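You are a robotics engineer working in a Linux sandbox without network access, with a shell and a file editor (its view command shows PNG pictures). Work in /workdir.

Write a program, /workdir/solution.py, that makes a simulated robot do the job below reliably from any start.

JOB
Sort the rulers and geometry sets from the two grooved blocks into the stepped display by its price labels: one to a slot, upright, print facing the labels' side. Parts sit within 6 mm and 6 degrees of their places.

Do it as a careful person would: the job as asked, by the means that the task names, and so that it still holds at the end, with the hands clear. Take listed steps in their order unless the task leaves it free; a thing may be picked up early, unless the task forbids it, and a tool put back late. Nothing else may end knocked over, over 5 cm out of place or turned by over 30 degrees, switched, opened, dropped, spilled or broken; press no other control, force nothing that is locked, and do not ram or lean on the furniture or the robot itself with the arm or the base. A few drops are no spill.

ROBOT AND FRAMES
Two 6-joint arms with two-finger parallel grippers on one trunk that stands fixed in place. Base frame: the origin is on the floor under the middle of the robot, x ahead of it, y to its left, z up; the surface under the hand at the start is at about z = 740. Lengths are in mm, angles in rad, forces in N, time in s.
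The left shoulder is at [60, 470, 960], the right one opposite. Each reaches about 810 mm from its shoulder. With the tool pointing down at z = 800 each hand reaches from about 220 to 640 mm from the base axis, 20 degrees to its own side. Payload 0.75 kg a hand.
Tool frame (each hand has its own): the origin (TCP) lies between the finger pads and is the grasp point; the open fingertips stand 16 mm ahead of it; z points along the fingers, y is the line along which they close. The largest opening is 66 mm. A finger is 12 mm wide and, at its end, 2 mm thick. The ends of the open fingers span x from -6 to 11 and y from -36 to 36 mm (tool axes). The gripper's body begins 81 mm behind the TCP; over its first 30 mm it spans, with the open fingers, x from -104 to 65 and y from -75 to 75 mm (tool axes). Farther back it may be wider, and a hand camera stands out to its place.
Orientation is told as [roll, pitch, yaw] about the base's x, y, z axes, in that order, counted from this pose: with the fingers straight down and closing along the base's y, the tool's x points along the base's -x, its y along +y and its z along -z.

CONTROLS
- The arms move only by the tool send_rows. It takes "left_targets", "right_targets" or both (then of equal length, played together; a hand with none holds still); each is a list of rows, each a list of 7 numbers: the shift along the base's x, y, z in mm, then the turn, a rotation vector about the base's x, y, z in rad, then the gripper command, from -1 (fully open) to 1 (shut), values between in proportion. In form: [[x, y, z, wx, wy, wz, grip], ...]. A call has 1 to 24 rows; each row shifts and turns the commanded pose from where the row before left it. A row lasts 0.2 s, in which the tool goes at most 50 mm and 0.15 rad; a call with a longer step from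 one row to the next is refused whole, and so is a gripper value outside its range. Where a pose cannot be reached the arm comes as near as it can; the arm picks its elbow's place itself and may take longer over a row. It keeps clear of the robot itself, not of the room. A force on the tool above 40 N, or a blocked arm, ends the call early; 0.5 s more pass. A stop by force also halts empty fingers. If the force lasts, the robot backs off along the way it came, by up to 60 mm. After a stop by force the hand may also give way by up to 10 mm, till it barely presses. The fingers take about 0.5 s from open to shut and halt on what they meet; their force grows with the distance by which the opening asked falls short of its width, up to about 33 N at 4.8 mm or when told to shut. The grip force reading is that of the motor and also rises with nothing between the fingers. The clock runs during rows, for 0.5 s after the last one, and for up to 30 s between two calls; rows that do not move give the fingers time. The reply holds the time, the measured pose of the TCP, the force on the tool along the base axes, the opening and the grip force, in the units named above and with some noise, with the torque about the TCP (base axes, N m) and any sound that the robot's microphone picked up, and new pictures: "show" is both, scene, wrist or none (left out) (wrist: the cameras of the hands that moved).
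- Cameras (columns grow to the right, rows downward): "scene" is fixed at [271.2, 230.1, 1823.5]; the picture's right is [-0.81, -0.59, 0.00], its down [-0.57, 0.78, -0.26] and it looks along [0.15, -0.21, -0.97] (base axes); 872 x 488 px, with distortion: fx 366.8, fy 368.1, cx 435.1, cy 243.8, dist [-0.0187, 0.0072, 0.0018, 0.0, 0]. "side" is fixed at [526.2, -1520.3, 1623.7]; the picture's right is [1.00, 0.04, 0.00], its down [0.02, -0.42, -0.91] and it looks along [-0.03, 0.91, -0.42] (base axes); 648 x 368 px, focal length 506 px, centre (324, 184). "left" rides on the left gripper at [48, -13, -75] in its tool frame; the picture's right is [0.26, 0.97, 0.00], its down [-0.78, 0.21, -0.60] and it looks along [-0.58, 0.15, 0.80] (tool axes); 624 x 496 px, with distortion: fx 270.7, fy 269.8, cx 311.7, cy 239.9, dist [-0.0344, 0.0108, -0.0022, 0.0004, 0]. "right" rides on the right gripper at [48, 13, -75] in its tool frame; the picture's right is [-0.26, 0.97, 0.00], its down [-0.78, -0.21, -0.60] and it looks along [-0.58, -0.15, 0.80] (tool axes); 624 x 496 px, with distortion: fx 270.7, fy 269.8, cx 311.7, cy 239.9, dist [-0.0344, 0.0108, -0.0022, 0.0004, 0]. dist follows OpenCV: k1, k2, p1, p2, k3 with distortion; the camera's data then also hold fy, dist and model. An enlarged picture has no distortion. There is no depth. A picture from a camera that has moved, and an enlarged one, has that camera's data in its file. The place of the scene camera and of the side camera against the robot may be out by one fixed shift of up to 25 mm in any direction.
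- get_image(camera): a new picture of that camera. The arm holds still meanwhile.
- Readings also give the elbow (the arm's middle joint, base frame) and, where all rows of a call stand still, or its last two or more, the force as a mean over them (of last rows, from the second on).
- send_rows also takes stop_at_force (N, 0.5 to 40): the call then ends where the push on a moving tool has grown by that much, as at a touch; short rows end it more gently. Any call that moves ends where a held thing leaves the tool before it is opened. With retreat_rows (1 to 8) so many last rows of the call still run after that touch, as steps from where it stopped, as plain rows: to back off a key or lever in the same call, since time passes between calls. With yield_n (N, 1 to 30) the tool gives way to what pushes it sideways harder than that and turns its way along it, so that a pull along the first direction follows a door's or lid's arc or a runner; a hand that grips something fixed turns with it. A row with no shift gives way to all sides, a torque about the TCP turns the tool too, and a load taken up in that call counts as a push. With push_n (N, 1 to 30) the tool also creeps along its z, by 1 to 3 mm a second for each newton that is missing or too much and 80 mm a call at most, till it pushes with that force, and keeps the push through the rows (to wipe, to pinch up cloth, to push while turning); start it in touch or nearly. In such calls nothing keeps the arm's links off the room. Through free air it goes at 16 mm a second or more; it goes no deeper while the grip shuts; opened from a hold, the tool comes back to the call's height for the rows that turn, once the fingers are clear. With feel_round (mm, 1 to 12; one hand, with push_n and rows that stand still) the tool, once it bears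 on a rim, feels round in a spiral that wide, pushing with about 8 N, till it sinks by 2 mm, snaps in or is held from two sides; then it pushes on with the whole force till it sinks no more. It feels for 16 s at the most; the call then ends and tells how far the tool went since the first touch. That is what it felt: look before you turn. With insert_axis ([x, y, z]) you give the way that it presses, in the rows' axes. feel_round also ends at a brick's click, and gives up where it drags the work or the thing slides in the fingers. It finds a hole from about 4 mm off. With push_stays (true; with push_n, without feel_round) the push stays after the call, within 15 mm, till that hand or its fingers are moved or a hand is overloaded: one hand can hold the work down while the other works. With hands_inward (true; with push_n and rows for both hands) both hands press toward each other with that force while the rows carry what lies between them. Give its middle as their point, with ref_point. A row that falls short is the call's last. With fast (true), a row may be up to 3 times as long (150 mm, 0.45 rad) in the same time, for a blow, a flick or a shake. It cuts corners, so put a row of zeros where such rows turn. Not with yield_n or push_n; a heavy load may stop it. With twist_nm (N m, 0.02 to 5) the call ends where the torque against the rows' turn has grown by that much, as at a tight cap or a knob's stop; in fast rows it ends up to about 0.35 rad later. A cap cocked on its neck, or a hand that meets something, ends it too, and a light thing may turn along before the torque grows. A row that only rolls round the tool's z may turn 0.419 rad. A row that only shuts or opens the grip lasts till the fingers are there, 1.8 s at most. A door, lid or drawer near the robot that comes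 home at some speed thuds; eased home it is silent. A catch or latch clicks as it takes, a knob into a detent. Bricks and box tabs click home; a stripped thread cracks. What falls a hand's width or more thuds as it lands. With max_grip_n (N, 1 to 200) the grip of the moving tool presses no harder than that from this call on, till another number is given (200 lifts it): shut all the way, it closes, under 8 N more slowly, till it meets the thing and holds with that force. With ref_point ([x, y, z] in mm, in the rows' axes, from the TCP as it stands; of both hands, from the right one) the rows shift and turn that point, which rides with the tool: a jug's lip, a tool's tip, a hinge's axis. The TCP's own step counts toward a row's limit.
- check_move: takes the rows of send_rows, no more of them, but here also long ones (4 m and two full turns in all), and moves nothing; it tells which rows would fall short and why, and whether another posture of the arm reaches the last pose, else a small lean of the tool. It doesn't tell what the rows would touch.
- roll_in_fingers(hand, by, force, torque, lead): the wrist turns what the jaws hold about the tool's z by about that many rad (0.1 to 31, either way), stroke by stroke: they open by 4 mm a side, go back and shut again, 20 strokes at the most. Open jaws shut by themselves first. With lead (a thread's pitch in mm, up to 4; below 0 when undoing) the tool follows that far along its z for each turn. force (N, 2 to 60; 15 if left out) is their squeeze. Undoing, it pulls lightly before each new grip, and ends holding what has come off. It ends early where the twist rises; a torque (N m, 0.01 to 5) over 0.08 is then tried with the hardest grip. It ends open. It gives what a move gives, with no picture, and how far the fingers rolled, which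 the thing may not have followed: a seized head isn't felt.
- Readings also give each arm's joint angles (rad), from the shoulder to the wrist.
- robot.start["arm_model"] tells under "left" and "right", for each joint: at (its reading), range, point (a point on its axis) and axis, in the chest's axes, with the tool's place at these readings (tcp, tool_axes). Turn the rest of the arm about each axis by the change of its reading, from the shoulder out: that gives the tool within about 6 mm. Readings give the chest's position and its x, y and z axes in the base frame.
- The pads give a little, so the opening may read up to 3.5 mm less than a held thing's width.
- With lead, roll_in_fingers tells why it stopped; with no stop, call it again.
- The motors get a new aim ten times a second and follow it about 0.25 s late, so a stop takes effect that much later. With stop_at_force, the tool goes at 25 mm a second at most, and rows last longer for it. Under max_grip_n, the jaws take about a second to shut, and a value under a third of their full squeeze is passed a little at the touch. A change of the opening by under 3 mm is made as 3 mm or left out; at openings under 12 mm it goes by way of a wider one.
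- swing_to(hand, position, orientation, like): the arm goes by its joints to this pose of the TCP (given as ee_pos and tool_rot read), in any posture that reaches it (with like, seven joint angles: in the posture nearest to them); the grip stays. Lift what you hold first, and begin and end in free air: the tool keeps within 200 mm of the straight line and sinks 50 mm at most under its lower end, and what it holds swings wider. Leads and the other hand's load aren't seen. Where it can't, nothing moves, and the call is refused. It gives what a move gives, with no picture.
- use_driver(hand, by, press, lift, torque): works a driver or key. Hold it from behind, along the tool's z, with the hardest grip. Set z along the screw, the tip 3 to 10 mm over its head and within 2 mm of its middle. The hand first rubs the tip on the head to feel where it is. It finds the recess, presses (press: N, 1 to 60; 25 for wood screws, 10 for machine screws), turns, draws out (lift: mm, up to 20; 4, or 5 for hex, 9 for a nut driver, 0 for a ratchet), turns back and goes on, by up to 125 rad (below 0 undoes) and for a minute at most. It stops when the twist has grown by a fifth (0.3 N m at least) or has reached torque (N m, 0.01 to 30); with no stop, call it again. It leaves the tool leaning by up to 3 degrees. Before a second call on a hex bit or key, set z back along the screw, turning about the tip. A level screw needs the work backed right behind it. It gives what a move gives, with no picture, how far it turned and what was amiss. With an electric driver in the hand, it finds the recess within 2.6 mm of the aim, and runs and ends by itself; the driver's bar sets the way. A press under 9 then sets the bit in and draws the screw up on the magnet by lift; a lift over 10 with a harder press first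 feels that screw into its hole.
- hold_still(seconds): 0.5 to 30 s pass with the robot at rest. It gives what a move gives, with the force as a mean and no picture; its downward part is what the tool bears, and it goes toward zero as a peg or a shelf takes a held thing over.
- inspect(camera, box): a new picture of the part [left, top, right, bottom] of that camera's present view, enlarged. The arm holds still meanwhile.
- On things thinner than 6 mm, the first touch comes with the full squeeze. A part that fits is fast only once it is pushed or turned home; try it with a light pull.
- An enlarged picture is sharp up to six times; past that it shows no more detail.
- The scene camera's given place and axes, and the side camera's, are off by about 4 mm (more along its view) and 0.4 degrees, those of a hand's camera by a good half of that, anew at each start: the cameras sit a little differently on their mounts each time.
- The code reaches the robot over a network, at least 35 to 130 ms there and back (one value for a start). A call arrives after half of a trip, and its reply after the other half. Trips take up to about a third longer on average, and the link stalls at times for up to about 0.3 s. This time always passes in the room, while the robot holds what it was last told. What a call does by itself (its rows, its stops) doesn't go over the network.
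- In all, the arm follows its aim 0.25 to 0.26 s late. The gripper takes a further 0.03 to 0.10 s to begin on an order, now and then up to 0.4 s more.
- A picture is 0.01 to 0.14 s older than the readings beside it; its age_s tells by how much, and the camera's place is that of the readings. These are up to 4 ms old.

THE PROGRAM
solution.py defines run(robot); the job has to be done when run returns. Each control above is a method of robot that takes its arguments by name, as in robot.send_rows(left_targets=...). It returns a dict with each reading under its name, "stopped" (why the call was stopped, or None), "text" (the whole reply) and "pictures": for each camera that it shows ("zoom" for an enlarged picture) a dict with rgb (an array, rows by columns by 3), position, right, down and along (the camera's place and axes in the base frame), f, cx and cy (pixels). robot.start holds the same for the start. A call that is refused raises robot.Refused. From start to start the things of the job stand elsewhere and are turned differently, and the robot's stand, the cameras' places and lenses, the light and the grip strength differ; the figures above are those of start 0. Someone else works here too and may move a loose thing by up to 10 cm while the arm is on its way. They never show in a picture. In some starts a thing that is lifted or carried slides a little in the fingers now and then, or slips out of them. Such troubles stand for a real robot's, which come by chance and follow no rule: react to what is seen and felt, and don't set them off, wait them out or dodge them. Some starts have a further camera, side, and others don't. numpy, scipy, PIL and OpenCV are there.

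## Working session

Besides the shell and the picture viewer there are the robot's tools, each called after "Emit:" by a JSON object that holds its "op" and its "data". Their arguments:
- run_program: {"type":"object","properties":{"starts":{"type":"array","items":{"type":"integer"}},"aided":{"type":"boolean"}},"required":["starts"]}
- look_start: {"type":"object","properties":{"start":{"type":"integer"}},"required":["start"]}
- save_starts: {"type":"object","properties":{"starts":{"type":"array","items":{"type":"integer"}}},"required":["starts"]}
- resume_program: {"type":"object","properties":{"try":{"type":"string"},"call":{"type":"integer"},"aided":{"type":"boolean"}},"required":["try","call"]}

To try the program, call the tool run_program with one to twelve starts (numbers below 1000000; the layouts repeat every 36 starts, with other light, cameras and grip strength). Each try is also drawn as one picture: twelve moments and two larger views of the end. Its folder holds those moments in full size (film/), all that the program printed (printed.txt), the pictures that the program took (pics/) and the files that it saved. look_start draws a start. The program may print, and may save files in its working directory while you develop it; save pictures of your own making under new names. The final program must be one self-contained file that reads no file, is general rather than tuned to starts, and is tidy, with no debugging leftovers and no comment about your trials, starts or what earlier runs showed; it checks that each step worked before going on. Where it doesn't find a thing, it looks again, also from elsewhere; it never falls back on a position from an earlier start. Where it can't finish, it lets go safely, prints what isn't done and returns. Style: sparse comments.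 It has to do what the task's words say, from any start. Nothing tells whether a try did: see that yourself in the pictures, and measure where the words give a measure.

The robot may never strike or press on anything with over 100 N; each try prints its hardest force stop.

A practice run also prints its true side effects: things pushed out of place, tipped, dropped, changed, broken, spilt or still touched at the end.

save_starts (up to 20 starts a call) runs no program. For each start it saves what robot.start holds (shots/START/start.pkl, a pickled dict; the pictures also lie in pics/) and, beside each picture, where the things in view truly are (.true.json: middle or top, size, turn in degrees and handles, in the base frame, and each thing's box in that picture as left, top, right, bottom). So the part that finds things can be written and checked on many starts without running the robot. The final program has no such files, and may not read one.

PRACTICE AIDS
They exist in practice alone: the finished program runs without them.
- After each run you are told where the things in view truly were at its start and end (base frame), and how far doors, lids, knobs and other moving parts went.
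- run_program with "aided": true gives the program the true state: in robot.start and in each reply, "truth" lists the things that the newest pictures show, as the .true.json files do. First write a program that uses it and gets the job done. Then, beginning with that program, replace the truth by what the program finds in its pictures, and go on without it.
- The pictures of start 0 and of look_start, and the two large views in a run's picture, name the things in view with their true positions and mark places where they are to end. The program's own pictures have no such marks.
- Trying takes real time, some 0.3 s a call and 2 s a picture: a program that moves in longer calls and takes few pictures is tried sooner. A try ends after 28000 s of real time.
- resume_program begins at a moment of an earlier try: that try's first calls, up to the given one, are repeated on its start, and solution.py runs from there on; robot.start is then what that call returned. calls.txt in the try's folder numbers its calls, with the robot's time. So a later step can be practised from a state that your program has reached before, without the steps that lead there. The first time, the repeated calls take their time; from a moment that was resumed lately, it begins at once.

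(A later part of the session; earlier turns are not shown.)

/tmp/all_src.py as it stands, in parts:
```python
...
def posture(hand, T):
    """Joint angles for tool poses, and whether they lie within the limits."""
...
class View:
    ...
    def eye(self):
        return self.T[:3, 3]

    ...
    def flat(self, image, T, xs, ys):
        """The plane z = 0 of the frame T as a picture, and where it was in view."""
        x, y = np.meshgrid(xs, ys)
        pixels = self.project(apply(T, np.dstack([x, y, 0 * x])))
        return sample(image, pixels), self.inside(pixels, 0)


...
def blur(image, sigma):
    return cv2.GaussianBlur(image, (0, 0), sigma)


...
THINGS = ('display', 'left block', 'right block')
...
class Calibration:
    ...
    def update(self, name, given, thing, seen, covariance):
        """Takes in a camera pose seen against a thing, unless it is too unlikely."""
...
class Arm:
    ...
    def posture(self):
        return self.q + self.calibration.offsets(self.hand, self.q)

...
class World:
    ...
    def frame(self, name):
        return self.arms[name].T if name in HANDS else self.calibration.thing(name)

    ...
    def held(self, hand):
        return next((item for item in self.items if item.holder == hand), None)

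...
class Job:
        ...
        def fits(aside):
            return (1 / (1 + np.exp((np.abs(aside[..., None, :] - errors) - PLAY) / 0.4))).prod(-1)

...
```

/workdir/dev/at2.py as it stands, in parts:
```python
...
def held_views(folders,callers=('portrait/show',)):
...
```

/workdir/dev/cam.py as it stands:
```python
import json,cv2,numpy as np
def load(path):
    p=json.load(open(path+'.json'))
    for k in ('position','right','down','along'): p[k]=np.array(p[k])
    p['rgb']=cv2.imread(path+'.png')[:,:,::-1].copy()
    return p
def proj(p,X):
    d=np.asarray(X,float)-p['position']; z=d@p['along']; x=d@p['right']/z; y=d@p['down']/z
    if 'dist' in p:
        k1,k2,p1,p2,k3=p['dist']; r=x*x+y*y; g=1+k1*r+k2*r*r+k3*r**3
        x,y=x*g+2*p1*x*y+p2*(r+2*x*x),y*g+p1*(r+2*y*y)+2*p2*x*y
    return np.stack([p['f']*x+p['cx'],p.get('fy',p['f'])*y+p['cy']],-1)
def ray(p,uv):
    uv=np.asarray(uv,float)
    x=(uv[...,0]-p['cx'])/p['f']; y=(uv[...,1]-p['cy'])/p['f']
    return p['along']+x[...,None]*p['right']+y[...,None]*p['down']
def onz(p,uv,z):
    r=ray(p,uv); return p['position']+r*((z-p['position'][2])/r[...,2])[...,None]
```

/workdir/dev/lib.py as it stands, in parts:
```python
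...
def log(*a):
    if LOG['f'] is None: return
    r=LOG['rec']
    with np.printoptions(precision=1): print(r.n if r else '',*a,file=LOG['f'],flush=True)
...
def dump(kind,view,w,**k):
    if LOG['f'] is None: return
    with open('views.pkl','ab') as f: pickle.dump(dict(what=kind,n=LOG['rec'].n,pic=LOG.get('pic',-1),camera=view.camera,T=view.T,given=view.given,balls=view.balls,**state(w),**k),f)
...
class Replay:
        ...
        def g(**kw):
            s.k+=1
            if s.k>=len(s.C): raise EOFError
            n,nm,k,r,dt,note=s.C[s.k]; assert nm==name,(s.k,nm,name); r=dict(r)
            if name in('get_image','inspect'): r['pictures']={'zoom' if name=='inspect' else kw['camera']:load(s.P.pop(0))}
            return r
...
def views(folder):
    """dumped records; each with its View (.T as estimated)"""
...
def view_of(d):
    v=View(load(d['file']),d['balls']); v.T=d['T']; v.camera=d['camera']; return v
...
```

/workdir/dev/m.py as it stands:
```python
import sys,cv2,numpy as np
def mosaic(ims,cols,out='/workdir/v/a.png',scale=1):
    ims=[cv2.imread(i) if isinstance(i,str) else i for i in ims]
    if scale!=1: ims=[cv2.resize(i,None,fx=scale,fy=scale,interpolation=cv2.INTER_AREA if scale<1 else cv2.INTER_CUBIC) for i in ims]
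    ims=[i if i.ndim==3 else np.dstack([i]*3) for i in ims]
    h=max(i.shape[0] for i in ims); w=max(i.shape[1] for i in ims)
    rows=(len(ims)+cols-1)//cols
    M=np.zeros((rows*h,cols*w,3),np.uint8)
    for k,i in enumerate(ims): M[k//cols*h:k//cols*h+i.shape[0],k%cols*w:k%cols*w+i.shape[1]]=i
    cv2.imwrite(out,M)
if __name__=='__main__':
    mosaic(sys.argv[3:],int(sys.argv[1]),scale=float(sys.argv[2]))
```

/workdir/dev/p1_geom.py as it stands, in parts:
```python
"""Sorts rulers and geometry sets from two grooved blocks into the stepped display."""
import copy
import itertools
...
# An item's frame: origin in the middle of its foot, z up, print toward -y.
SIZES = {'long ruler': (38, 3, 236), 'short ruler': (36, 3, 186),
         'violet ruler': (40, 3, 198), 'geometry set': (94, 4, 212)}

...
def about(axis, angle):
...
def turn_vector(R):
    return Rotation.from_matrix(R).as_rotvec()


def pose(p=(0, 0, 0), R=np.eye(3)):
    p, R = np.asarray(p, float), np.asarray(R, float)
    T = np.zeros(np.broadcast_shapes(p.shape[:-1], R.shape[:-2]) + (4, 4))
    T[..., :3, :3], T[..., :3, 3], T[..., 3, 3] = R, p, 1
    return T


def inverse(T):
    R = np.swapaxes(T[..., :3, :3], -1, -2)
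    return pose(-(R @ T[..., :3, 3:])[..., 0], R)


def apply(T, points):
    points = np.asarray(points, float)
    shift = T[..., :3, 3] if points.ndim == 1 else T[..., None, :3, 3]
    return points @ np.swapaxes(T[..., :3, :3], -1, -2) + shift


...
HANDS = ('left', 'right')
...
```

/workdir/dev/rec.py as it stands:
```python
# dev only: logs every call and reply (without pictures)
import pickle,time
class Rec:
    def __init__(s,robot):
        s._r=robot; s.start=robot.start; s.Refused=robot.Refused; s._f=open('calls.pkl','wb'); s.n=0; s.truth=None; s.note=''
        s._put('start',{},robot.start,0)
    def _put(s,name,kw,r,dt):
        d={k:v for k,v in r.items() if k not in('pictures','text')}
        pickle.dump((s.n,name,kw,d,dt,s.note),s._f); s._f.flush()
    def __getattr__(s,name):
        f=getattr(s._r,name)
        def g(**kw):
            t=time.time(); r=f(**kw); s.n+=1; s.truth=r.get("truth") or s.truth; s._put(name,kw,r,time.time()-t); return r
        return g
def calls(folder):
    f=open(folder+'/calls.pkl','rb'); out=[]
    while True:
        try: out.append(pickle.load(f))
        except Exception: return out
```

View /workdir/v/a.png

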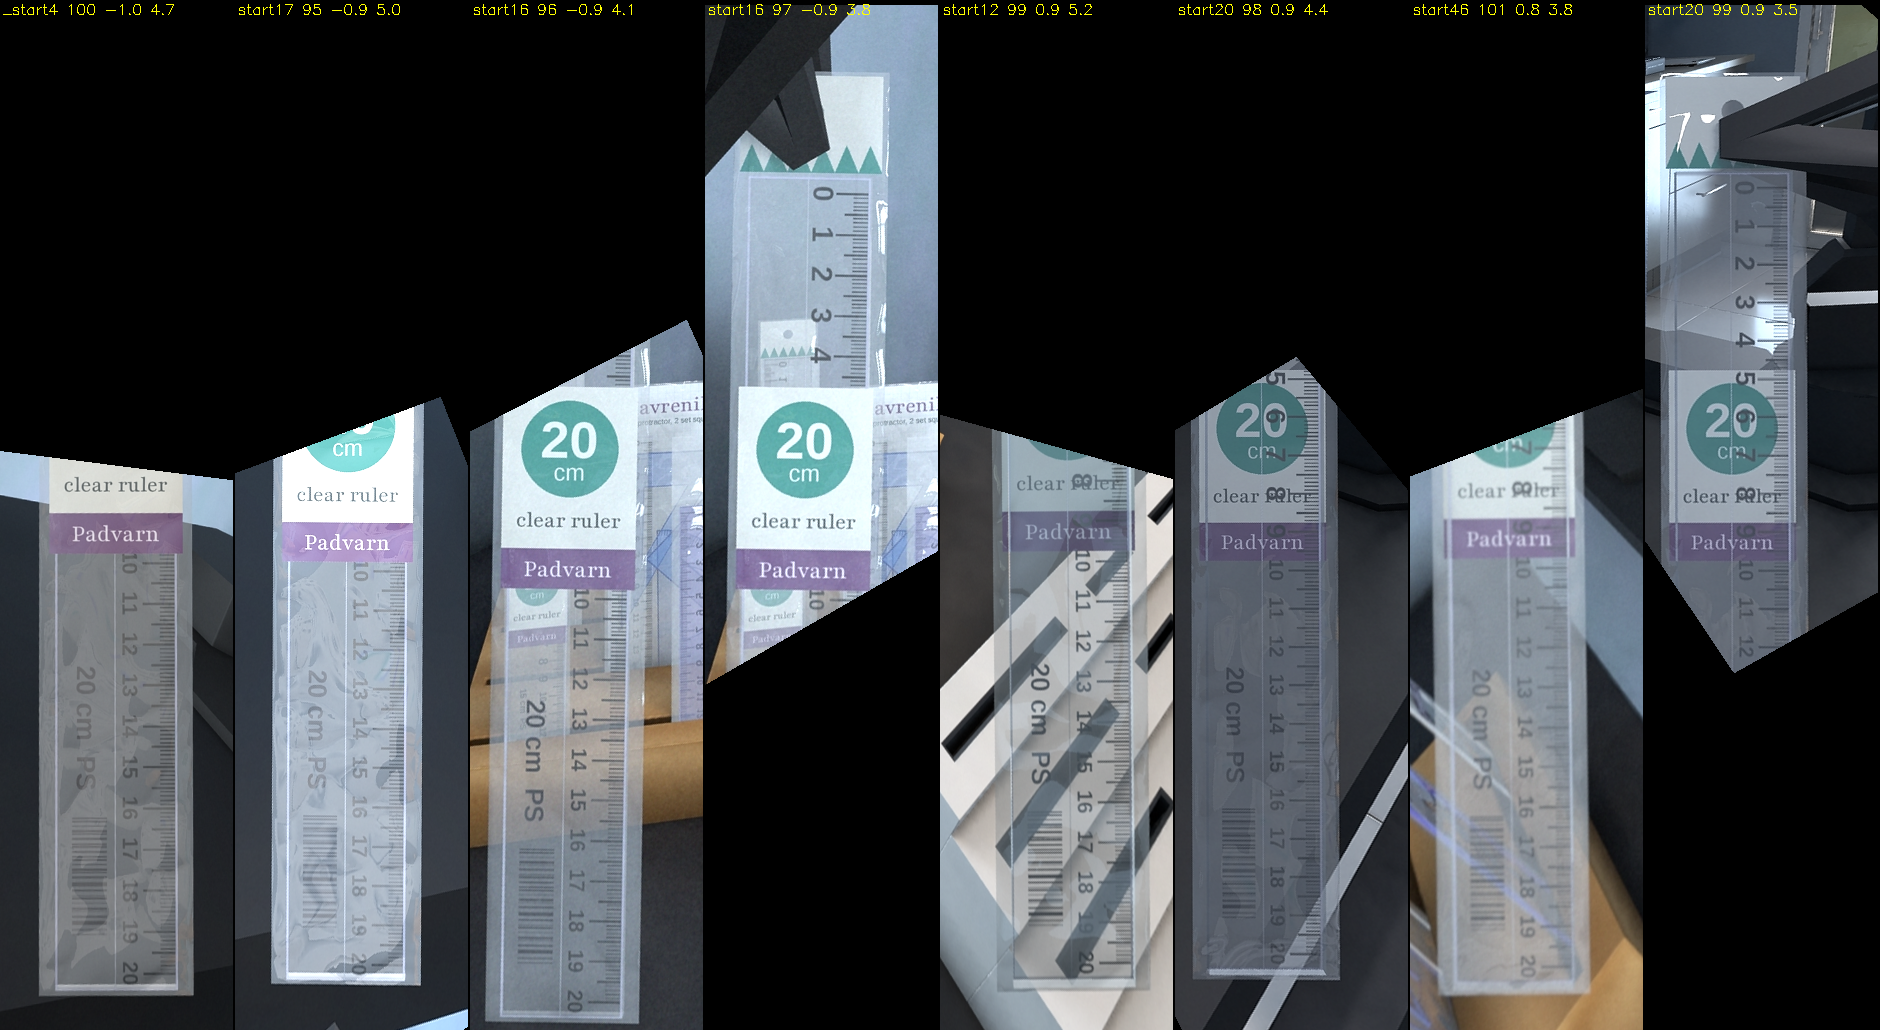

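```bash
cd /workdir/dev; python at2.py sv 2; cp ../v/a.png ../v/b.png; python at2.py g 2
```

```text
(no output)
```

View /workdir/v/b.png

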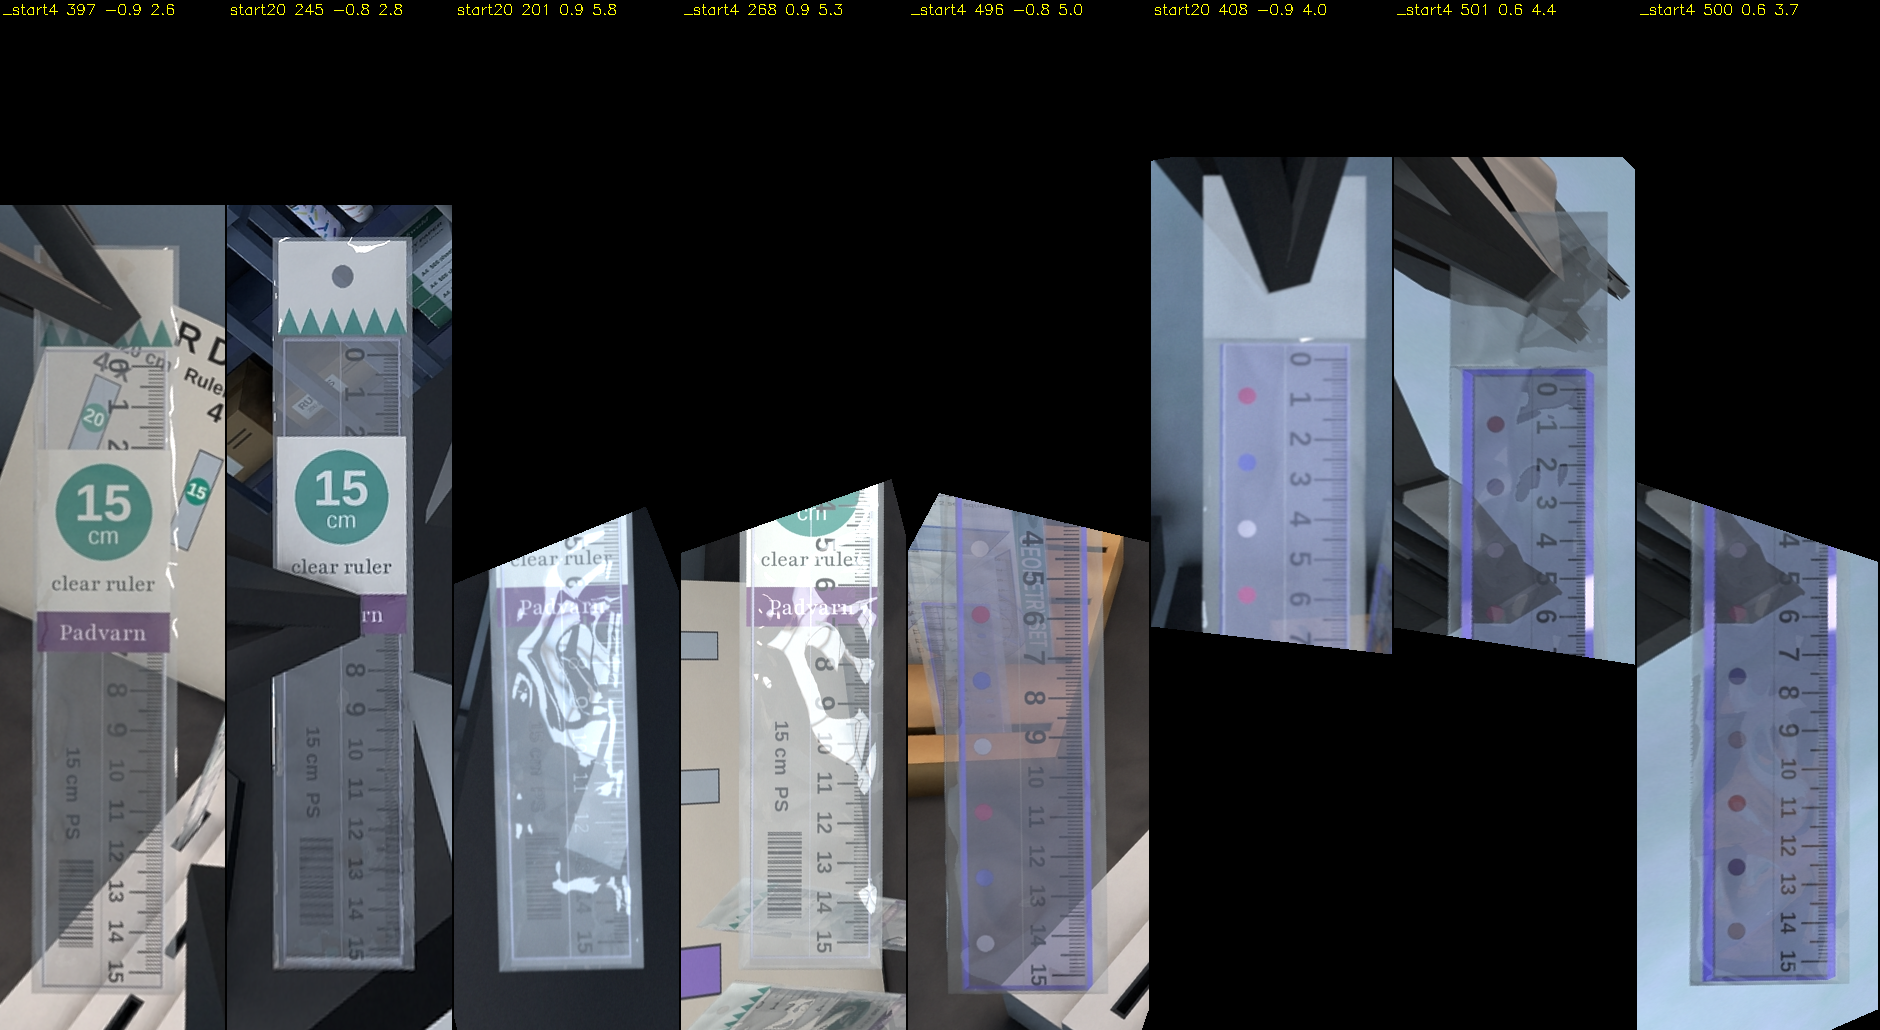

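View /workdir/v/a.png

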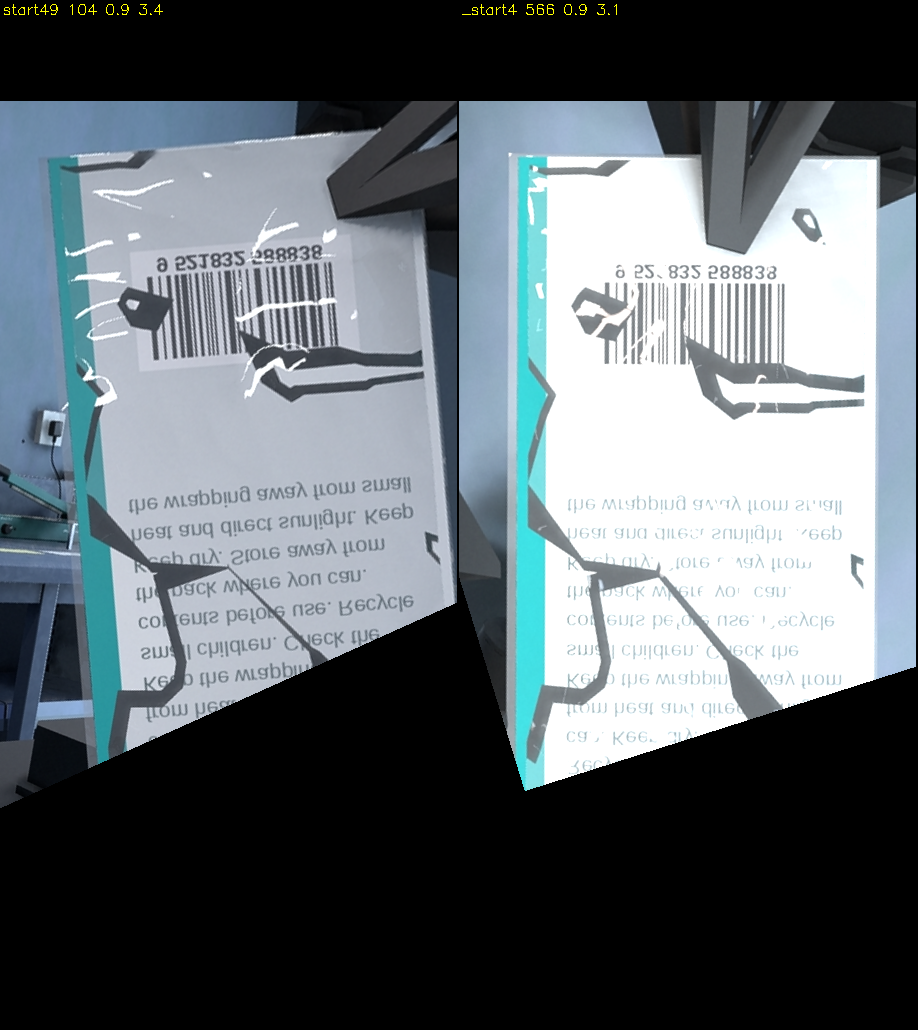

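```bash
cd /workdir/dev; cat > p2b_tmp.txt <<'E'
E
rm p2b_tmp.txt; git init -q /workdir 2>/dev/null; for n in 7 6 5 4 3; do f=$(ls p${n}_*.py); mv $f p$((n+1))_${f#*_}; done; ls p[0-9]_*; rm -rf /workdir/.git
cat > p3_print.py <<'E'
# ---------------------------------------------------------------- the print on the items

CLEAR, WHITE, INK = (140, 145, 150), (215, 215, 215), (85, 88, 95)
GREEN, PURPLE, VIOLET, BLUE = (70, 160, 150), (135, 85, 155), (135, 130, 195), (160, 175, 220)
RIM = 4


class Sketch:
    """A drawing of an item, in millimetres of its own frame."""
    FINE = 6

    def __init__(self, kind):
        self.width, _, self.height = SIZES[kind]
        self.rgb = np.full(((self.height + 2 * RIM) * self.FINE, (self.width + 2 * RIM) * self.FINE, 3), CLEAR, np.uint8)

    def at(self, points):
        return np.round((np.array(points) * [1, -1] + [self.width / 2 + RIM, self.height + RIM])
                        * self.FINE - 0.5).astype(np.int32)

    def patch(self, colour, *points):
        cv2.fillPoly(self.rgb, [self.at(points)], colour)

    def bar(self, colour, x0, x1, z0, z1):
        self.patch(colour, (x0, z0), (x1, z0), (x1, z1), (x0, z1))

    def disc(self, colour, x, z, radius):
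        cv2.circle(self.rgb, tuple(self.at((x, z)).tolist()), int(radius * self.FINE), colour, -1)

    def line(self, colour, *points):
        cv2.polylines(self.rgb, [self.at(points)], False, colour, 3)

    def text(self, colour, words, x, z, across, tall, turns=0, bold=4):
        ink = cv2.putText(np.zeros((60, 30 * len(words)), np.uint8), words, (5, 40), 0, 1, 255, bold)
        left, top, w, h = cv2.boundingRect(ink)
        ink = np.rot90(ink[top:top + h, left:left + w], turns)
        (u0, v0), (u1, v1) = self.at([(x - across / 2, z + tall / 2), (x + across / 2, z - tall / 2)])
        self.rgb[v0:v1, u0:u1][cv2.resize(ink, (u1 - u0, v1 - v0)) > 127] = colour

    def scale(self, zero, length, x=0.0):
        for k in range(10 * length + 1):
            reach = 8 if k % 10 == 0 else 6 if k % 5 == 0 else 4
            self.bar(INK, x + 15 - reach, x + 15, zero - k - 0.1, zero - k + 0.1)
        for k in range(length + 1):
            self.text(INK, str(k), x + 3.6, zero - 10 * k, *((5, 3.6) if k < 10 else (4, 5.6)), turns=-1)


def sketch_ruler(kind, length, band):
    s = Sketch(kind)
    edge, top = s.width / 2 - 1.5, s.height - 1
    s.scale(10 * length + 5.5, length)
    s.bar(WHITE, -edge, edge, top - 23.5, top)
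    s.disc(CLEAR, 0, top - 9, 2.8)
    for x in np.linspace(-edge, edge, 7)[:-1]:
        s.patch(GREEN, (x, top - 23.5), (x + edge / 3, top - 23.5), (x + edge / 6, top - 16.5))
    s.bar(WHITE, -16.4, 16.4, band, band + 50.5)
    s.bar(PURPLE, -16.4, 16.4, band, band + 10)
    s.disc(GREEN, 0, band + 35, 12)
    s.text(WHITE, str(length), 0, band + 37.3, 13.5, 9)
    s.text(WHITE, 'cm', 0, band + 29, 7.5, 3.2)
    s.text(INK, 'clear ruler', 0, band + 17, 25.5, 3.8, bold=2)
    s.text(WHITE, 'Padvarn', 0, band + 5, 21, 3.6, bold=2)
    s.text(INK, f'{length} cm  PS', -7, 3.1 * length + 2, 0.22 * length, 1.5 * length, turns=-1)
    for z in np.arange(0.75 * length, 2.15 * length, 0.9):
        s.bar(INK, -11, -2.5, z, z + 0.25)
    return s


def sketch_violet():
    s = Sketch('violet ruler')
    s.bar(VIOLET, -15.5, 15.5, 2, 157)
    s.scale(153, 15)
    for k, colour in enumerate([(175, 90, 140), (100, 105, 200), (185, 180, 220)] * 3):
        s.disc(colour, -9, 143.5 - 16.5 * k, 2.2)
    return s


def sketch_set(front):
    s = Sketch('geometry set')
    s.bar(WHITE, -45, 45, 2, 210)
    if front:
        s.bar(GREEN, 29, 45, 2, 210)
        s.text(WHITE, 'GEOMETRY SET', 37, 107, 10, 116, turns=-1)
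        s.patch(PURPLE, (-45, 2), (-45, 31), (-15, 2))
        s.text(WHITE, '4', -38, 13, 9, 12)
        s.text(PURPLE, 'Kavrenik', -7, 197, 53, 9, bold=2)
        s.patch(BLUE, (-35, 168), (28, 168), (-37, 59))
        s.patch(BLUE, (28, 151), (28, 52), (-22, 101))
        s.patch(BLUE, *[(-16 + 47 * np.cos(a), 71 + 48 * np.sin(a)) for a in np.linspace(-1.57, 1.57, 15)])
    else:
        s.bar(GREEN, -45, -37.5, 2, 210)
        s.bar(CLEAR, -24, 22, 157, 177)
        for z in np.arange(123, 45, -7.3):
            s.bar((185, 185, 185), -33, 34, z - 1.2, z + 1.2)
    return s


# Each kind as it looks from the front and from behind; the rulers' print shows through.
SKETCHES = {'long ruler': [sketch_ruler('long ruler', 20, 106.5)] * 2,
            'short ruler': [sketch_ruler('short ruler', 15, 85.5)] * 2,
            'violet ruler': [sketch_violet()] * 2, 'geometry set': [sketch_set(True), sketch_set(False)]}
FACE = pose(R=about(0, np.pi / 2))


def traits(rgb, fine):
    """Fine and coarse shading and two hues of a flat picture with `fine` pixels to the millimetre, each evened out."""
    red, green, blue = np.moveaxis(np.log(rgb.astype(np.float32) + 12), -1, 0)
    grey = (red + green + blue) / 3
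    out = []
    for layer, sharp, wide, faint in ((grey, 0.45, 1.5, 0.015), (grey, 1.2, 4, 0.03),
                                      (green - (red + blue) / 2, 0.9, 4, 0.02), (blue - (red + green) / 2, 0.9, 4, 0.025)):
        band = blur(layer, sharp * fine) - blur(layer, wide * fine)
        out.append(band / np.sqrt(blur(band ** 2, 1.5 * wide * fine) + faint ** 2))
    return np.dstack(out)


@functools.lru_cache
def pattern(kind, behind, fine):
    rgb = SKETCHES[kind][int(behind)].rgb
    return traits(cv2.resize(rgb, None, fx=fine / Sketch.FINE, fy=fine / Sketch.FINE, interpolation=cv2.INTER_AREA), fine)


def flat_traits(view, T, left, right, low, high, fine):
    """The traits of a part of the plane of an item at T, top row first, and where that part is in view."""
    xs, zs = np.arange(left + 0.5 / fine, right, 1 / fine), np.arange(high - 0.5 / fine, low, -1 / fine)
    sharp = view.scale(apply(T, [0, 0, (low + high) / 2])) / fine
    rgb, seen = view.flat(blur(view.rgb, 0.4 * sharp) if sharp > 1.3 else view.rgb, T @ FACE, xs, zs)
    return traits(rgb, fine) * seen[..., None], seen


def turned_over(T):
    return T @ pose(R=about(2, np.pi))


def fit_print(view, kind, T, pivot, reach=16, swing=0.28, fine=2):
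    """Seeks an item in its own plane, shifted and turned about a point of it; gives its pose and how well it fits."""
    width, _, height = SIZES[kind]
    model = pattern(kind, (view.eye - T[:3, 3]) @ T[:3, 1] > 0, fine)
    half, side = width // 2 + RIM + reach, int(swing * height) + 2
    image, _ = flat_traits(view, T, -half - side, half + side, -RIM - reach - side, height + RIM + reach + side, fine)
    centre = (np.array([half + side + pivot[0], height + RIM + reach + side - pivot[2]]) * fine - 0.5).tolist()
    size = 2 * half * fine, (height + 2 * (RIM + reach)) * fine

    def scores(angle):
        M = cv2.getRotationMatrix2D(centre, np.degrees(angle), 1) - [[0, 0, side * fine], [0, 0, side * fine]]
        return cv2.matchTemplate(cv2.warpAffine(image, M, size), model, cv2.TM_CCORR) / (model ** 2).sum()

    angles = np.arange(-swing, swing + 1e-6, 0.014)
    best = angles[np.argmax([scores(a).max() for a in angles])]
    angles = best + np.linspace(-0.01, 0.01, 9)
    maps = np.array([scores(a) for a in angles])
    k, v, u = np.unravel_index(maps.argmax(), maps.shape)
    move = pose(pivot, about(1, angles[k])) @ pose(np.array([u / fine - reach, 0, reach - v / fine]) - pivot)
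    return T @ move, float(maps.max())


E
sed -i 's/^import copy$/import copy\nimport functools/' p1_geom.py
cat > t20.py <<'E'
from at2 import *
H=held_views(sorted(glob.glob('/workdir/runs/015_*'))+sorted(glob.glob('/workdir/runs/013_*')),('portrait/show','portrait/place','place/run'))
out=[]; t=time.time()
for h in H:
    if abs(h['s'])<.4: continue
    v=view_of(h); holder=[i[1] for i in h['items'] if i[1] in HANDS][0]; piv=apply(inverse(h['P'])@h['tools'][holder],PAD)*[1,0,1]
    T,sc=fit_print(v,h['kind'],h['P'],piv); T2,sc2=fit_print(v,h['kind'],turned_over(h['P']),piv*[-1,1,1])
    E=inverse(h['P'])@T; h.update(fit=T,sc=sc,sc2=sc2,piv=piv,d=np.r_[(apply(E,piv)-piv)[[0,2]],np.degrees(turn_vector(E[:3,:3])[1]),E[0,3]]); out.append(h)
print(len(out),time.time()-t); pickle.dump(out,open('/tmp/held.pkl','wb'))
E
python t20.py; python - <<'E'
import pickle,numpy as np
np.set_printoptions(suppress=True,precision=1,linewidth=160)
for h in pickle.load(open('/tmp/held.pkl','rb')):
    if h['folder'][-3:] in('rt4','rt5','t46','t49','t16'): print(h['folder'][-3:],h['n'],h['kind'][0],h['caller'][-5:],f"{h['s']:.1f} {h['px']:.1f} {h['sc']:.2f} {h['sc2']:.2f}",h['d'])
E
```

```text
p1_geom.py
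p2_vision.py
p4_motion.py
p5_world.py
p6_plan.py
p7_look.py
p8_job.py
125 200.91587090492249
t16 95 l /show -0.9 2.3 0.64 0.46 [-2.6 -7.   1.1 -6.8]
t16 96 l /show -0.9 4.1 0.49 0.38 [-2.6 -6.4  1.2 -7.3]
t16 97 l /show -0.9 3.8 0.54 0.47 [-2.6 -6.9  1.2 -7.1]
t16 99 l /show 0.4 2.2 0.18 0.21 [12.9 -1.5  4.5 -4.3]
t16 100 l /show 0.4 5.7 0.13 0.17 [ 9.5 -1.1  3.4 -3.3]
t16 101 l /show 0.4 3.6 0.14 0.14 [ 1.6 -1.4 -3.2 13.8]
t16 121 l place -0.9 1.2 0.38 0.29 [-3.6 -6.   0.8 -5.6]
rt4 99 l /show -1.0 2.0 0.52 0.41 [-0.5  2.5  0.  -0.5]
rt4 100 l /show -1.0 4.7 0.21 0.16 [-0.5  2.5  0.  -0.5]
rt4 101 l /show -1.0 3.3 0.45 0.38 [-0.5  2.5 -0.3  0.6]
rt4 110 l place 0.8 2.0 0.50 0.35 [1. 2. 0. 1.]
rt4 121 l place 0.8 2.1 0.42 0.32 [ 2.   1.5  1.2 -2.7]
rt4 149 l /show 0.8 2.1 0.42 0.34 [2.  3.5 0.3 0.9]
rt4 171 l place -0.8 1.8 0.50 0.31 [1.5 2.  0.  1.5]
rt4 187 l place -0.8 2.0 0.47 0.37 [ 1.6  2.   1.5 -2. ]
rt4 215 l /show 0.9 2.1 0.51 0.34 [-0.5  3.5  0.1 -1. ]
rt4 220 l place -0.7 2.1 0.52 0.35 [-2.  -0.  -0.1 -1.5]
rt4 232 l place -0.6 2.2 0.51 0.38 [-1.5  0.5  0.5 -3.5]
rt4 267 s /show 0.9 2.6 0.49 0.41 [5.  4.9 0.6 3.3]
rt4 268 s /show 0.9 5.3 0.25 0.19 [5.  5.5 0.4 3.8]
rt4 269 s /show 0.9 4.2 0.45 0.42 [5.  4.5 0.4 3.8]
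rt4 290 s place -0.9 2.5 0.48 0.39 [1.5 7.  0.  1.5]
rt4 305 s place -0.8 2.7 0.29 0.27 [2.1 7.  0.4 1.1]
rt4 333 s /show -0.8 2.0 0.52 0.40 [1. 2. 0. 1.]
rt4 336 s /show 0.8 2.5 0.50 0.40 [ 1.   4.5 -0.3  1.4]
rt4 356 s place 0.9 2.5 0.47 0.42 [3.  2.5 0.  3. ]
rt4 369 s place 0.9 2.6 0.41 0.38 [2.5 3.5 0.7 0.6]
rt4 397 s /show -0.9 2.6 0.61 0.45 [-1.5 -1.   0.5 -3. ]
rt4 400 s /show 0.9 2.1 0.29 0.21 [ 1.5 -0.5  1.1 -1.7]
rt4 419 s place -0.7 1.8 0.40 0.32 [-1.5 -2.   0.5 -2.7]
rt4 465 s place -0.7 2.0 0.39 0.34 [-1.5 -0.5  0.  -1.5]
rt4 495 v /show -0.8 2.4 0.32 0.18 [-3.5 -0.5 -0.8 -1. ]
rt4 496 v /show -0.8 5.0 0.24 0.12 [-4.  -0.6 -1.1 -0.5]
rt4 497 v /show -0.8 4.0 0.17 0.09 [-3.5 -0.6 -0.9 -0.5]
rt4 499 v /show 0.6 2.0 0.32 0.20 [ 3.5 -0.5  0.   3.5]
rt4 500 v /show 0.6 3.7 0.23 0.12 [ 1.5  1.  -0.8  4. ]
rt4 501 v /show 0.6 4.4 0.18 0.10 [ 4.  -1.   0.7  1.9]
rt4 519 v place -0.9 2.5 0.40 0.25 [-2.1  4.  -0.9  0.3]
rt4 531 v place -0.8 2.6 0.33 0.19 [-1.   2.  -0.4 -0.1]
rt4 560 g /show 0.5 2.0 0.68 0.18 [ 1.5 -2.   0.4  0. ]
rt4 561 g /show 0.5 2.9 0.57 0.14 [ 1.5 -2.   0.4  0. ]
rt4 562 g /show 0.5 3.9 0.40 0.11 [ 1.5 -2.   0.3  0.5]
rt4 564 g /show 0.9 2.1 0.62 0.19 [ 2.5 -2.   0.3  1.5]
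rt4 565 g /show 0.9 3.1 0.42 0.11 [ 2. -2.  0.  2.]
rt4 566 g /show 0.9 3.1 0.44 0.16 [ 2.5 -1.5  0.3  1.5]
rt4 572 g place 0.9 1.9 0.55 0.19 [ 2.   1.   0.7 -0.2]
rt4 583 g place 0.9 1.8 0.41 0.17 [ 1. -1.  0.  1.]
rt4 609 v /show -1.0 2.4 0.47 0.26 [-2.  0.  0. -2.]
rt4 618 v place 0.9 2.2 0.32 0.22 [-0.5  1.5  0.3 -1.4]
t46 100 l /show 0.8 1.8 0.48 0.35 [-5.5  0.5 -0.5 -3.5]
t46 101 l /show 0.8 3.8 0.28 0.20 [-5.5  0.4 -0.6 -3.3]
t46 102 l /show 0.8 3.2 0.39 0.35 [-5.5  0.5 -0.5 -3.5]
t46 106 l place -1.0 1.9 0.53 0.33 [-0.5 -3.5 -0.3  0.6]
t49 102 g /show 0.9 1.7 0.45 0.14 [ 1.3  2.6 -4.8 17.7]
t49 103 g /show 0.9 2.6 0.33 0.11 [ 3.4  1.7 -4.  17. ]
t49 104 g /show 0.9 3.4 0.34 0.13 [ 1.3  2.6 -4.7 17.2]
t49 126 g place -0.9 1.8 0.40 0.17 [-2.  -5.2 -5.1 15. ]
rt5 101 l /show 0.8 1.8 0.46 0.38 [-4.6  3.9 -1.3  0.4]
rt5 102 l /show 0.8 3.5 0.21 0.17 [-4.1  3.9 -1.2  0.4]
rt5 103 l /show 0.8 3.1 0.42 0.38 [-4.1  3.9 -1.  -0.1]
rt5 107 l place -0.9 1.4 0.30 0.20 [ 1.   2.  -1.3  6. ]
```

```bash
cd /workdir/dev; cat > t21.py <<'E'
from lib import *
from rec import calls
H=pickle.load(open('/tmp/held.pkl','rb')); CC={}
def gauge(tr,h):
    a,b=[],[]
    for kind,holder,T,slot in h['items']:
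        if holder in THINGS[1:]:
            c=apply(T,[0,0,SIZES[kind][2]/2]); k=[x for x in tr if x['name']==kind]
            if k:
                x=min(k,key=lambda x:np.linalg.norm(c-x['centre']))
                if np.linalg.norm(c-x['centre'])<15: a.append(c); b.append(x['centre'])
    return np.array(a),np.array(b)
if __name__=='__main__':
  np.set_printoptions(precision=1)
  last=None
  for h in H:
    f=h['folder']
    if '015' not in f or h['px']>2.8 or h['sc']<.25: continue
    if f not in CC:
        CC[f]=calls(f); tr=CC[f][0][3]['truth']; tr=tr['things'] if isinstance(tr,dict) else tr
        h0=views(f); h0=[d for d in h0 if d['items']][0]; a,b=gauge(tr,h0)
        A=np.zeros((len(a),3,4)); A[:,:,:3]=np.eye(3); A[:,0,3]=-a[:,1]; A[:,1,3]=a[:,0]; g=np.linalg.lstsq(A.reshape(-1,4),(b-a).ravel(),rcond=None)[0]; G=pose(g[:3],about(2,g[3]))
        print(f[-8:],'gauge at 450,0',apply(G,[450,0,850])-[450,0,850],round(g[3]*1e3,1),'rms',(apply(G,a)-b).std().round(1))
    tr=CC[f][h['n']][3]['truth']; tr=tr['things'] if isinstance(tr,dict) else tr
    m=[0,0,SIZES[h['kind']][2]/2]; c=apply(G@h['P'],m); k=[x for x in tr if x['name']==h['kind']]
    if not k: continue
    x=min(k,key=lambda x:np.linalg.norm(c-x['centre'])); R=h['P'][:3,:3]; holder=[i[1] for i in h['items'] if i[1] in HANDS][0]
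    if last!=(f,holder,h['piv'].round(1).tolist()): print(' -')
    last=(f,holder,h['piv'].round(1).tolist())
    if f[-2:] in('t5','46','t4'): print('  ',h['n'],holder[0],h['caller'][-5:],'true-kin',(x['centre']-c)@R,'true-fit',(x['centre']-apply(G@h['fit'],m))@R,'q',posture(holder,h['tools'][holder])[0],f"{h['s']:.1f}")
E
python t21.py | uniq
```

```text
_start12 gauge at 450,0 [ 5.2 -3.4  0.3] -4.9 rms 0.2
 -
_start16 gauge at 450,0 [ 2.8 -3.5  0.3] -7.5 rms 0.3
 -
_start17 gauge at 450,0 [ 6.7 -3.5  0.3] -7.4 rms 0.3
 -
_start20 gauge at 450,0 [-3.8  2.9  0.3] 6.2 rms 0.3
 -
5_start4 gauge at 450,0 [-1.6  0.9  0.3] -1.8 rms 0.3
 -
   99 l /show true-kin [ 0.6 -1.1  3.4] true-fit [ 1.1 -1.1  0.9] q [ 1.  -0.   1.6  0.6  1.3 -1.2] -1.0
   110 l place true-kin [0.7 0.1 0.2] true-fit [-0.3  0.1 -1.8] q [ 0.9  0.9  0.6 -0.7  0.9  0.8] 0.8
   121 l place true-kin [-0.7  0.1  0.1] true-fit [-0.5  0.1 -1.4] q [ 0.9  0.9  0.8 -0.9  0.7  1.1] 0.8
 -
   149 l /show true-kin [2.5 0.8 0.3] true-fit [ 1.   0.8 -3.2] q [0.7 0.5 0.9 1.2 1.2 0.4] 0.8
 -
   171 r place true-kin [2.  0.9 1.4] true-fit [ 0.5  0.9 -0.6] q [ 0.9  0.8  1.  -1.4  1.2  1.7] -0.8
   187 r place true-kin [2.  0.8 0.8] true-fit [ 1.   0.8 -1.2] q [ 0.9  0.9  1.1 -1.5  1.1  1.9] -0.8
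 -
   215 r /show true-kin [ 0.1 -0.9  1.6] true-fit [ 0.8 -0.9 -1.9] q [ 0.9  0.1  1.7  1.7  1.4 -2.3] 0.9
   220 r place true-kin [-1.3  1.1 -1.7] true-fit [ 0.4  1.1 -1.6] q [ 1.   1.   0.7 -1.6  1.2  1.6] -0.7
   232 r place true-kin [-0.5 -1.1  0.2] true-fit [ 1.9 -1.1 -0.3] q [ 1.   1.1  0.8 -1.7  1.2  1.8] -0.6
 -
   267 l /show true-kin [2.8 0.7 3.3] true-fit [-1.4  0.7 -1.7] q [ 1.3  0.1  1.1 -0.6  1.1  1.3] 0.9
 -
   290 r place true-kin [1.7 2.3 6. ] true-fit [ 0.2  2.3 -1. ] q [ 1.1  0.8  1.3 -1.7  1.4  2.1] -0.9
   305 r place true-kin [1.9 0.4 6.6] true-fit [ 0.1  0.4 -0.4] q [ 1.1  0.9  1.3 -1.7  1.4  2.2] -0.8
 -
   333 r /show true-kin [0.9 1.9 0.9] true-fit [-0.1  1.9 -1.1] q [ 0.5  0.1  1.8  1.7  1.5 -1.3] -0.8
   336 r /show true-kin [1.7 3.9 3. ] true-fit [ 0.7  3.9 -1.5] q [ 0.5  0.1  1.8  1.7  1.5 -1.3] 0.8
 -
   356 l place true-kin [2.9 0.1 2. ] true-fit [-0.1  0.1 -0.5] q [ 1.   0.7  1.5 -2.1  0.9  2.3] 0.9
   369 l place true-kin [1.8 0.3 2.7] true-fit [ 0.1  0.3 -0.8] q [ 1.   0.8  1.5 -2.2  1.   2.5] 0.9
 -
   397 l /show true-kin [ 0.8 -1.   0.4] true-fit [ 3.  -1.   1.4] q [0.5 0.1 1.3 1.3 1.4 2.3] -0.9
   400 l /show true-kin [ 0.8 -1.   0.4] true-fit [ 0.7 -1.   0.9] q [0.5 0.1 1.3 1.3 1.4 2.3] 0.9
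 -
   419 r place true-kin [-1.4  1.2 -2. ] true-fit [0.5 1.2 0. ] q [ 1.1  0.9  1.1 -1.7  1.4  2. ] -0.7
   465 r place true-kin [0.4 0.6 0.3] true-fit [1.9 0.6 0.8] q [ 1.1  1.1  1.  -1.7  1.4  2.1] -0.7
 -
   495 l /show true-kin [ 1.6 -1.4  1. ] true-fit [ 4.  -1.4  1.6] q [0.5 0.1 1.3 1.3 1.4 2.4] -0.8
   499 l /show true-kin [ 1.5 -2.3  0.5] true-fit [-2.  -2.3  1. ] q [0.5 0.1 1.3 1.3 1.4 2.4] 0.6
 -
   519 r place true-kin [-1.1  0.8  2.7] true-fit [ 0.2  0.8 -1.3] q [ 1.2  0.9  1.1 -1.6  1.5  2. ] -0.9
   531 r place true-kin [-1.2  0.3  0.2] true-fit [-0.5  0.3 -1.7] q [ 1.2  1.   1.1 -1.6  1.5  2.1] -0.8
 -
   560 l /show true-kin [ 1.5 -0.8 -0.5] true-fit [ 0.7 -0.8  1.5] q [ 1.  -0.2  1.6  0.3  1.4  1.1] 0.5
   564 l /show true-kin [ 2.5 -1.8 -0.4] true-fit [ 0.4 -1.8  1.6] q [ 1.  -0.2  1.6  0.3  1.4  1.1] 0.9
   572 l place true-kin [-0.1  1.4  0.9] true-fit [-1.1  1.4 -0.1] q [ 1.1  0.5  0.9 -0.2  1.5  0.8] 0.9
   583 l place true-kin [-0.1  1.2 -0.2] true-fit [-1.1  1.2  0.8] q [ 1.1  0.5  1.2 -0.2  1.3  0.9] 0.9
 -
   609 l /show true-kin [-1.4 -0.6  1. ] true-fit [ 0.6 -0.6  1. ] q [ 1.1  0.   1.4  0.3  1.4 -1. ] -1.0
   618 l place true-kin [-0.3  0.3  0.7] true-fit [ 0.6  0.3 -0.8] q [ 1.1  0.7  0.8 -0.6  1.2  1. ] 0.9
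_start46 gauge at 450,0 [-0.3  1.1  0.3] 4.2 rms 0.2
 -
   100 l /show true-kin [-4.3  0.6 -1.7] true-fit [ 0.3  0.6 -2.2] q [ 1.4 -0.1  1.4 -0.1  1.6 -1.3] 0.8
   106 l place true-kin [ 0.4  0.8 -4.8] true-fit [ 0.3  0.8 -1.4] q [ 0.4  0.3  1.4  0.5  1.4 -1.4] -1.0
_start49 gauge at 450,0 [-0.5  1.7  0.3] 0.7 rms 0.3
 -
5_start5 gauge at 450,0 [-4.4  2.8  0.3] 9.0 rms 0.3
 -
   101 l /show true-kin [-1.3  1.9  2.7] true-fit [ 0.9  1.9 -1.3] q [ 1.4 -0.1  1.4 -0.1  1.6 -1.3] 0.8
   107 l place true-kin [ 1.8  3.9 -0.9] true-fit [-1.4  3.9 -3. ] q [ 0.4  0.2  1.4  0.5  1.3 -1.3] -0.9
```

```bash
cd /workdir/dev; cat > t22.py <<'E'
from lib import *
H=pickle.load(open('/tmp/held.pkl','rb')); ims=[]
for a in sys.argv[1:]:
    f,ns=a.split(':')
    for n in ns.split(','):
        h=[h for h in H if h['folder'].endswith('start'+f) and '015' in h['folder'] and h['n']==int(n)][0]; v=view_of(h); holder=[i[1] for i in h['items'] if i[1] in HANDS][0]; T=h['tools'][holder]
        s=np.sign((v.eye-T[:3,3])@T[:3,1]); F=T@pose([0,s*2,0],about(0,np.pi/2)); xs=np.arange(-30,30,.2); zs=np.arange(-30,40,.2)
        im=np.ascontiguousarray(np.clip(v.flat(v.rgb,F,xs,zs)[0][...,::-1]*1.5,0,255).astype(np.uint8))
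        for p in ([-5,16],[5,16],[0,0],[-12,-10],[12,-10]): cv2.circle(im,(int((p[0]+30)*5),int((p[1]+30)*5)),3,(0,0,255),-1)
        cv2.putText(im,f"{f} {n} {holder} {h['caller'][-5:]} {h['s']:.1f}",(2,14),0,.5,(0,255,255)); ims.append(im)
ims+=[0*ims[0]]*(-len(ims)%6); cv2.imwrite('/workdir/v/a.png',np.vstack([np.hstack(ims[k:k+6]) for k in range(0,len(ims),6)]))
E
python t22.py 46:100,106 5:101,107 16:95,121 4:99,110,267,290,305,397 
```

```text
(no output)
```

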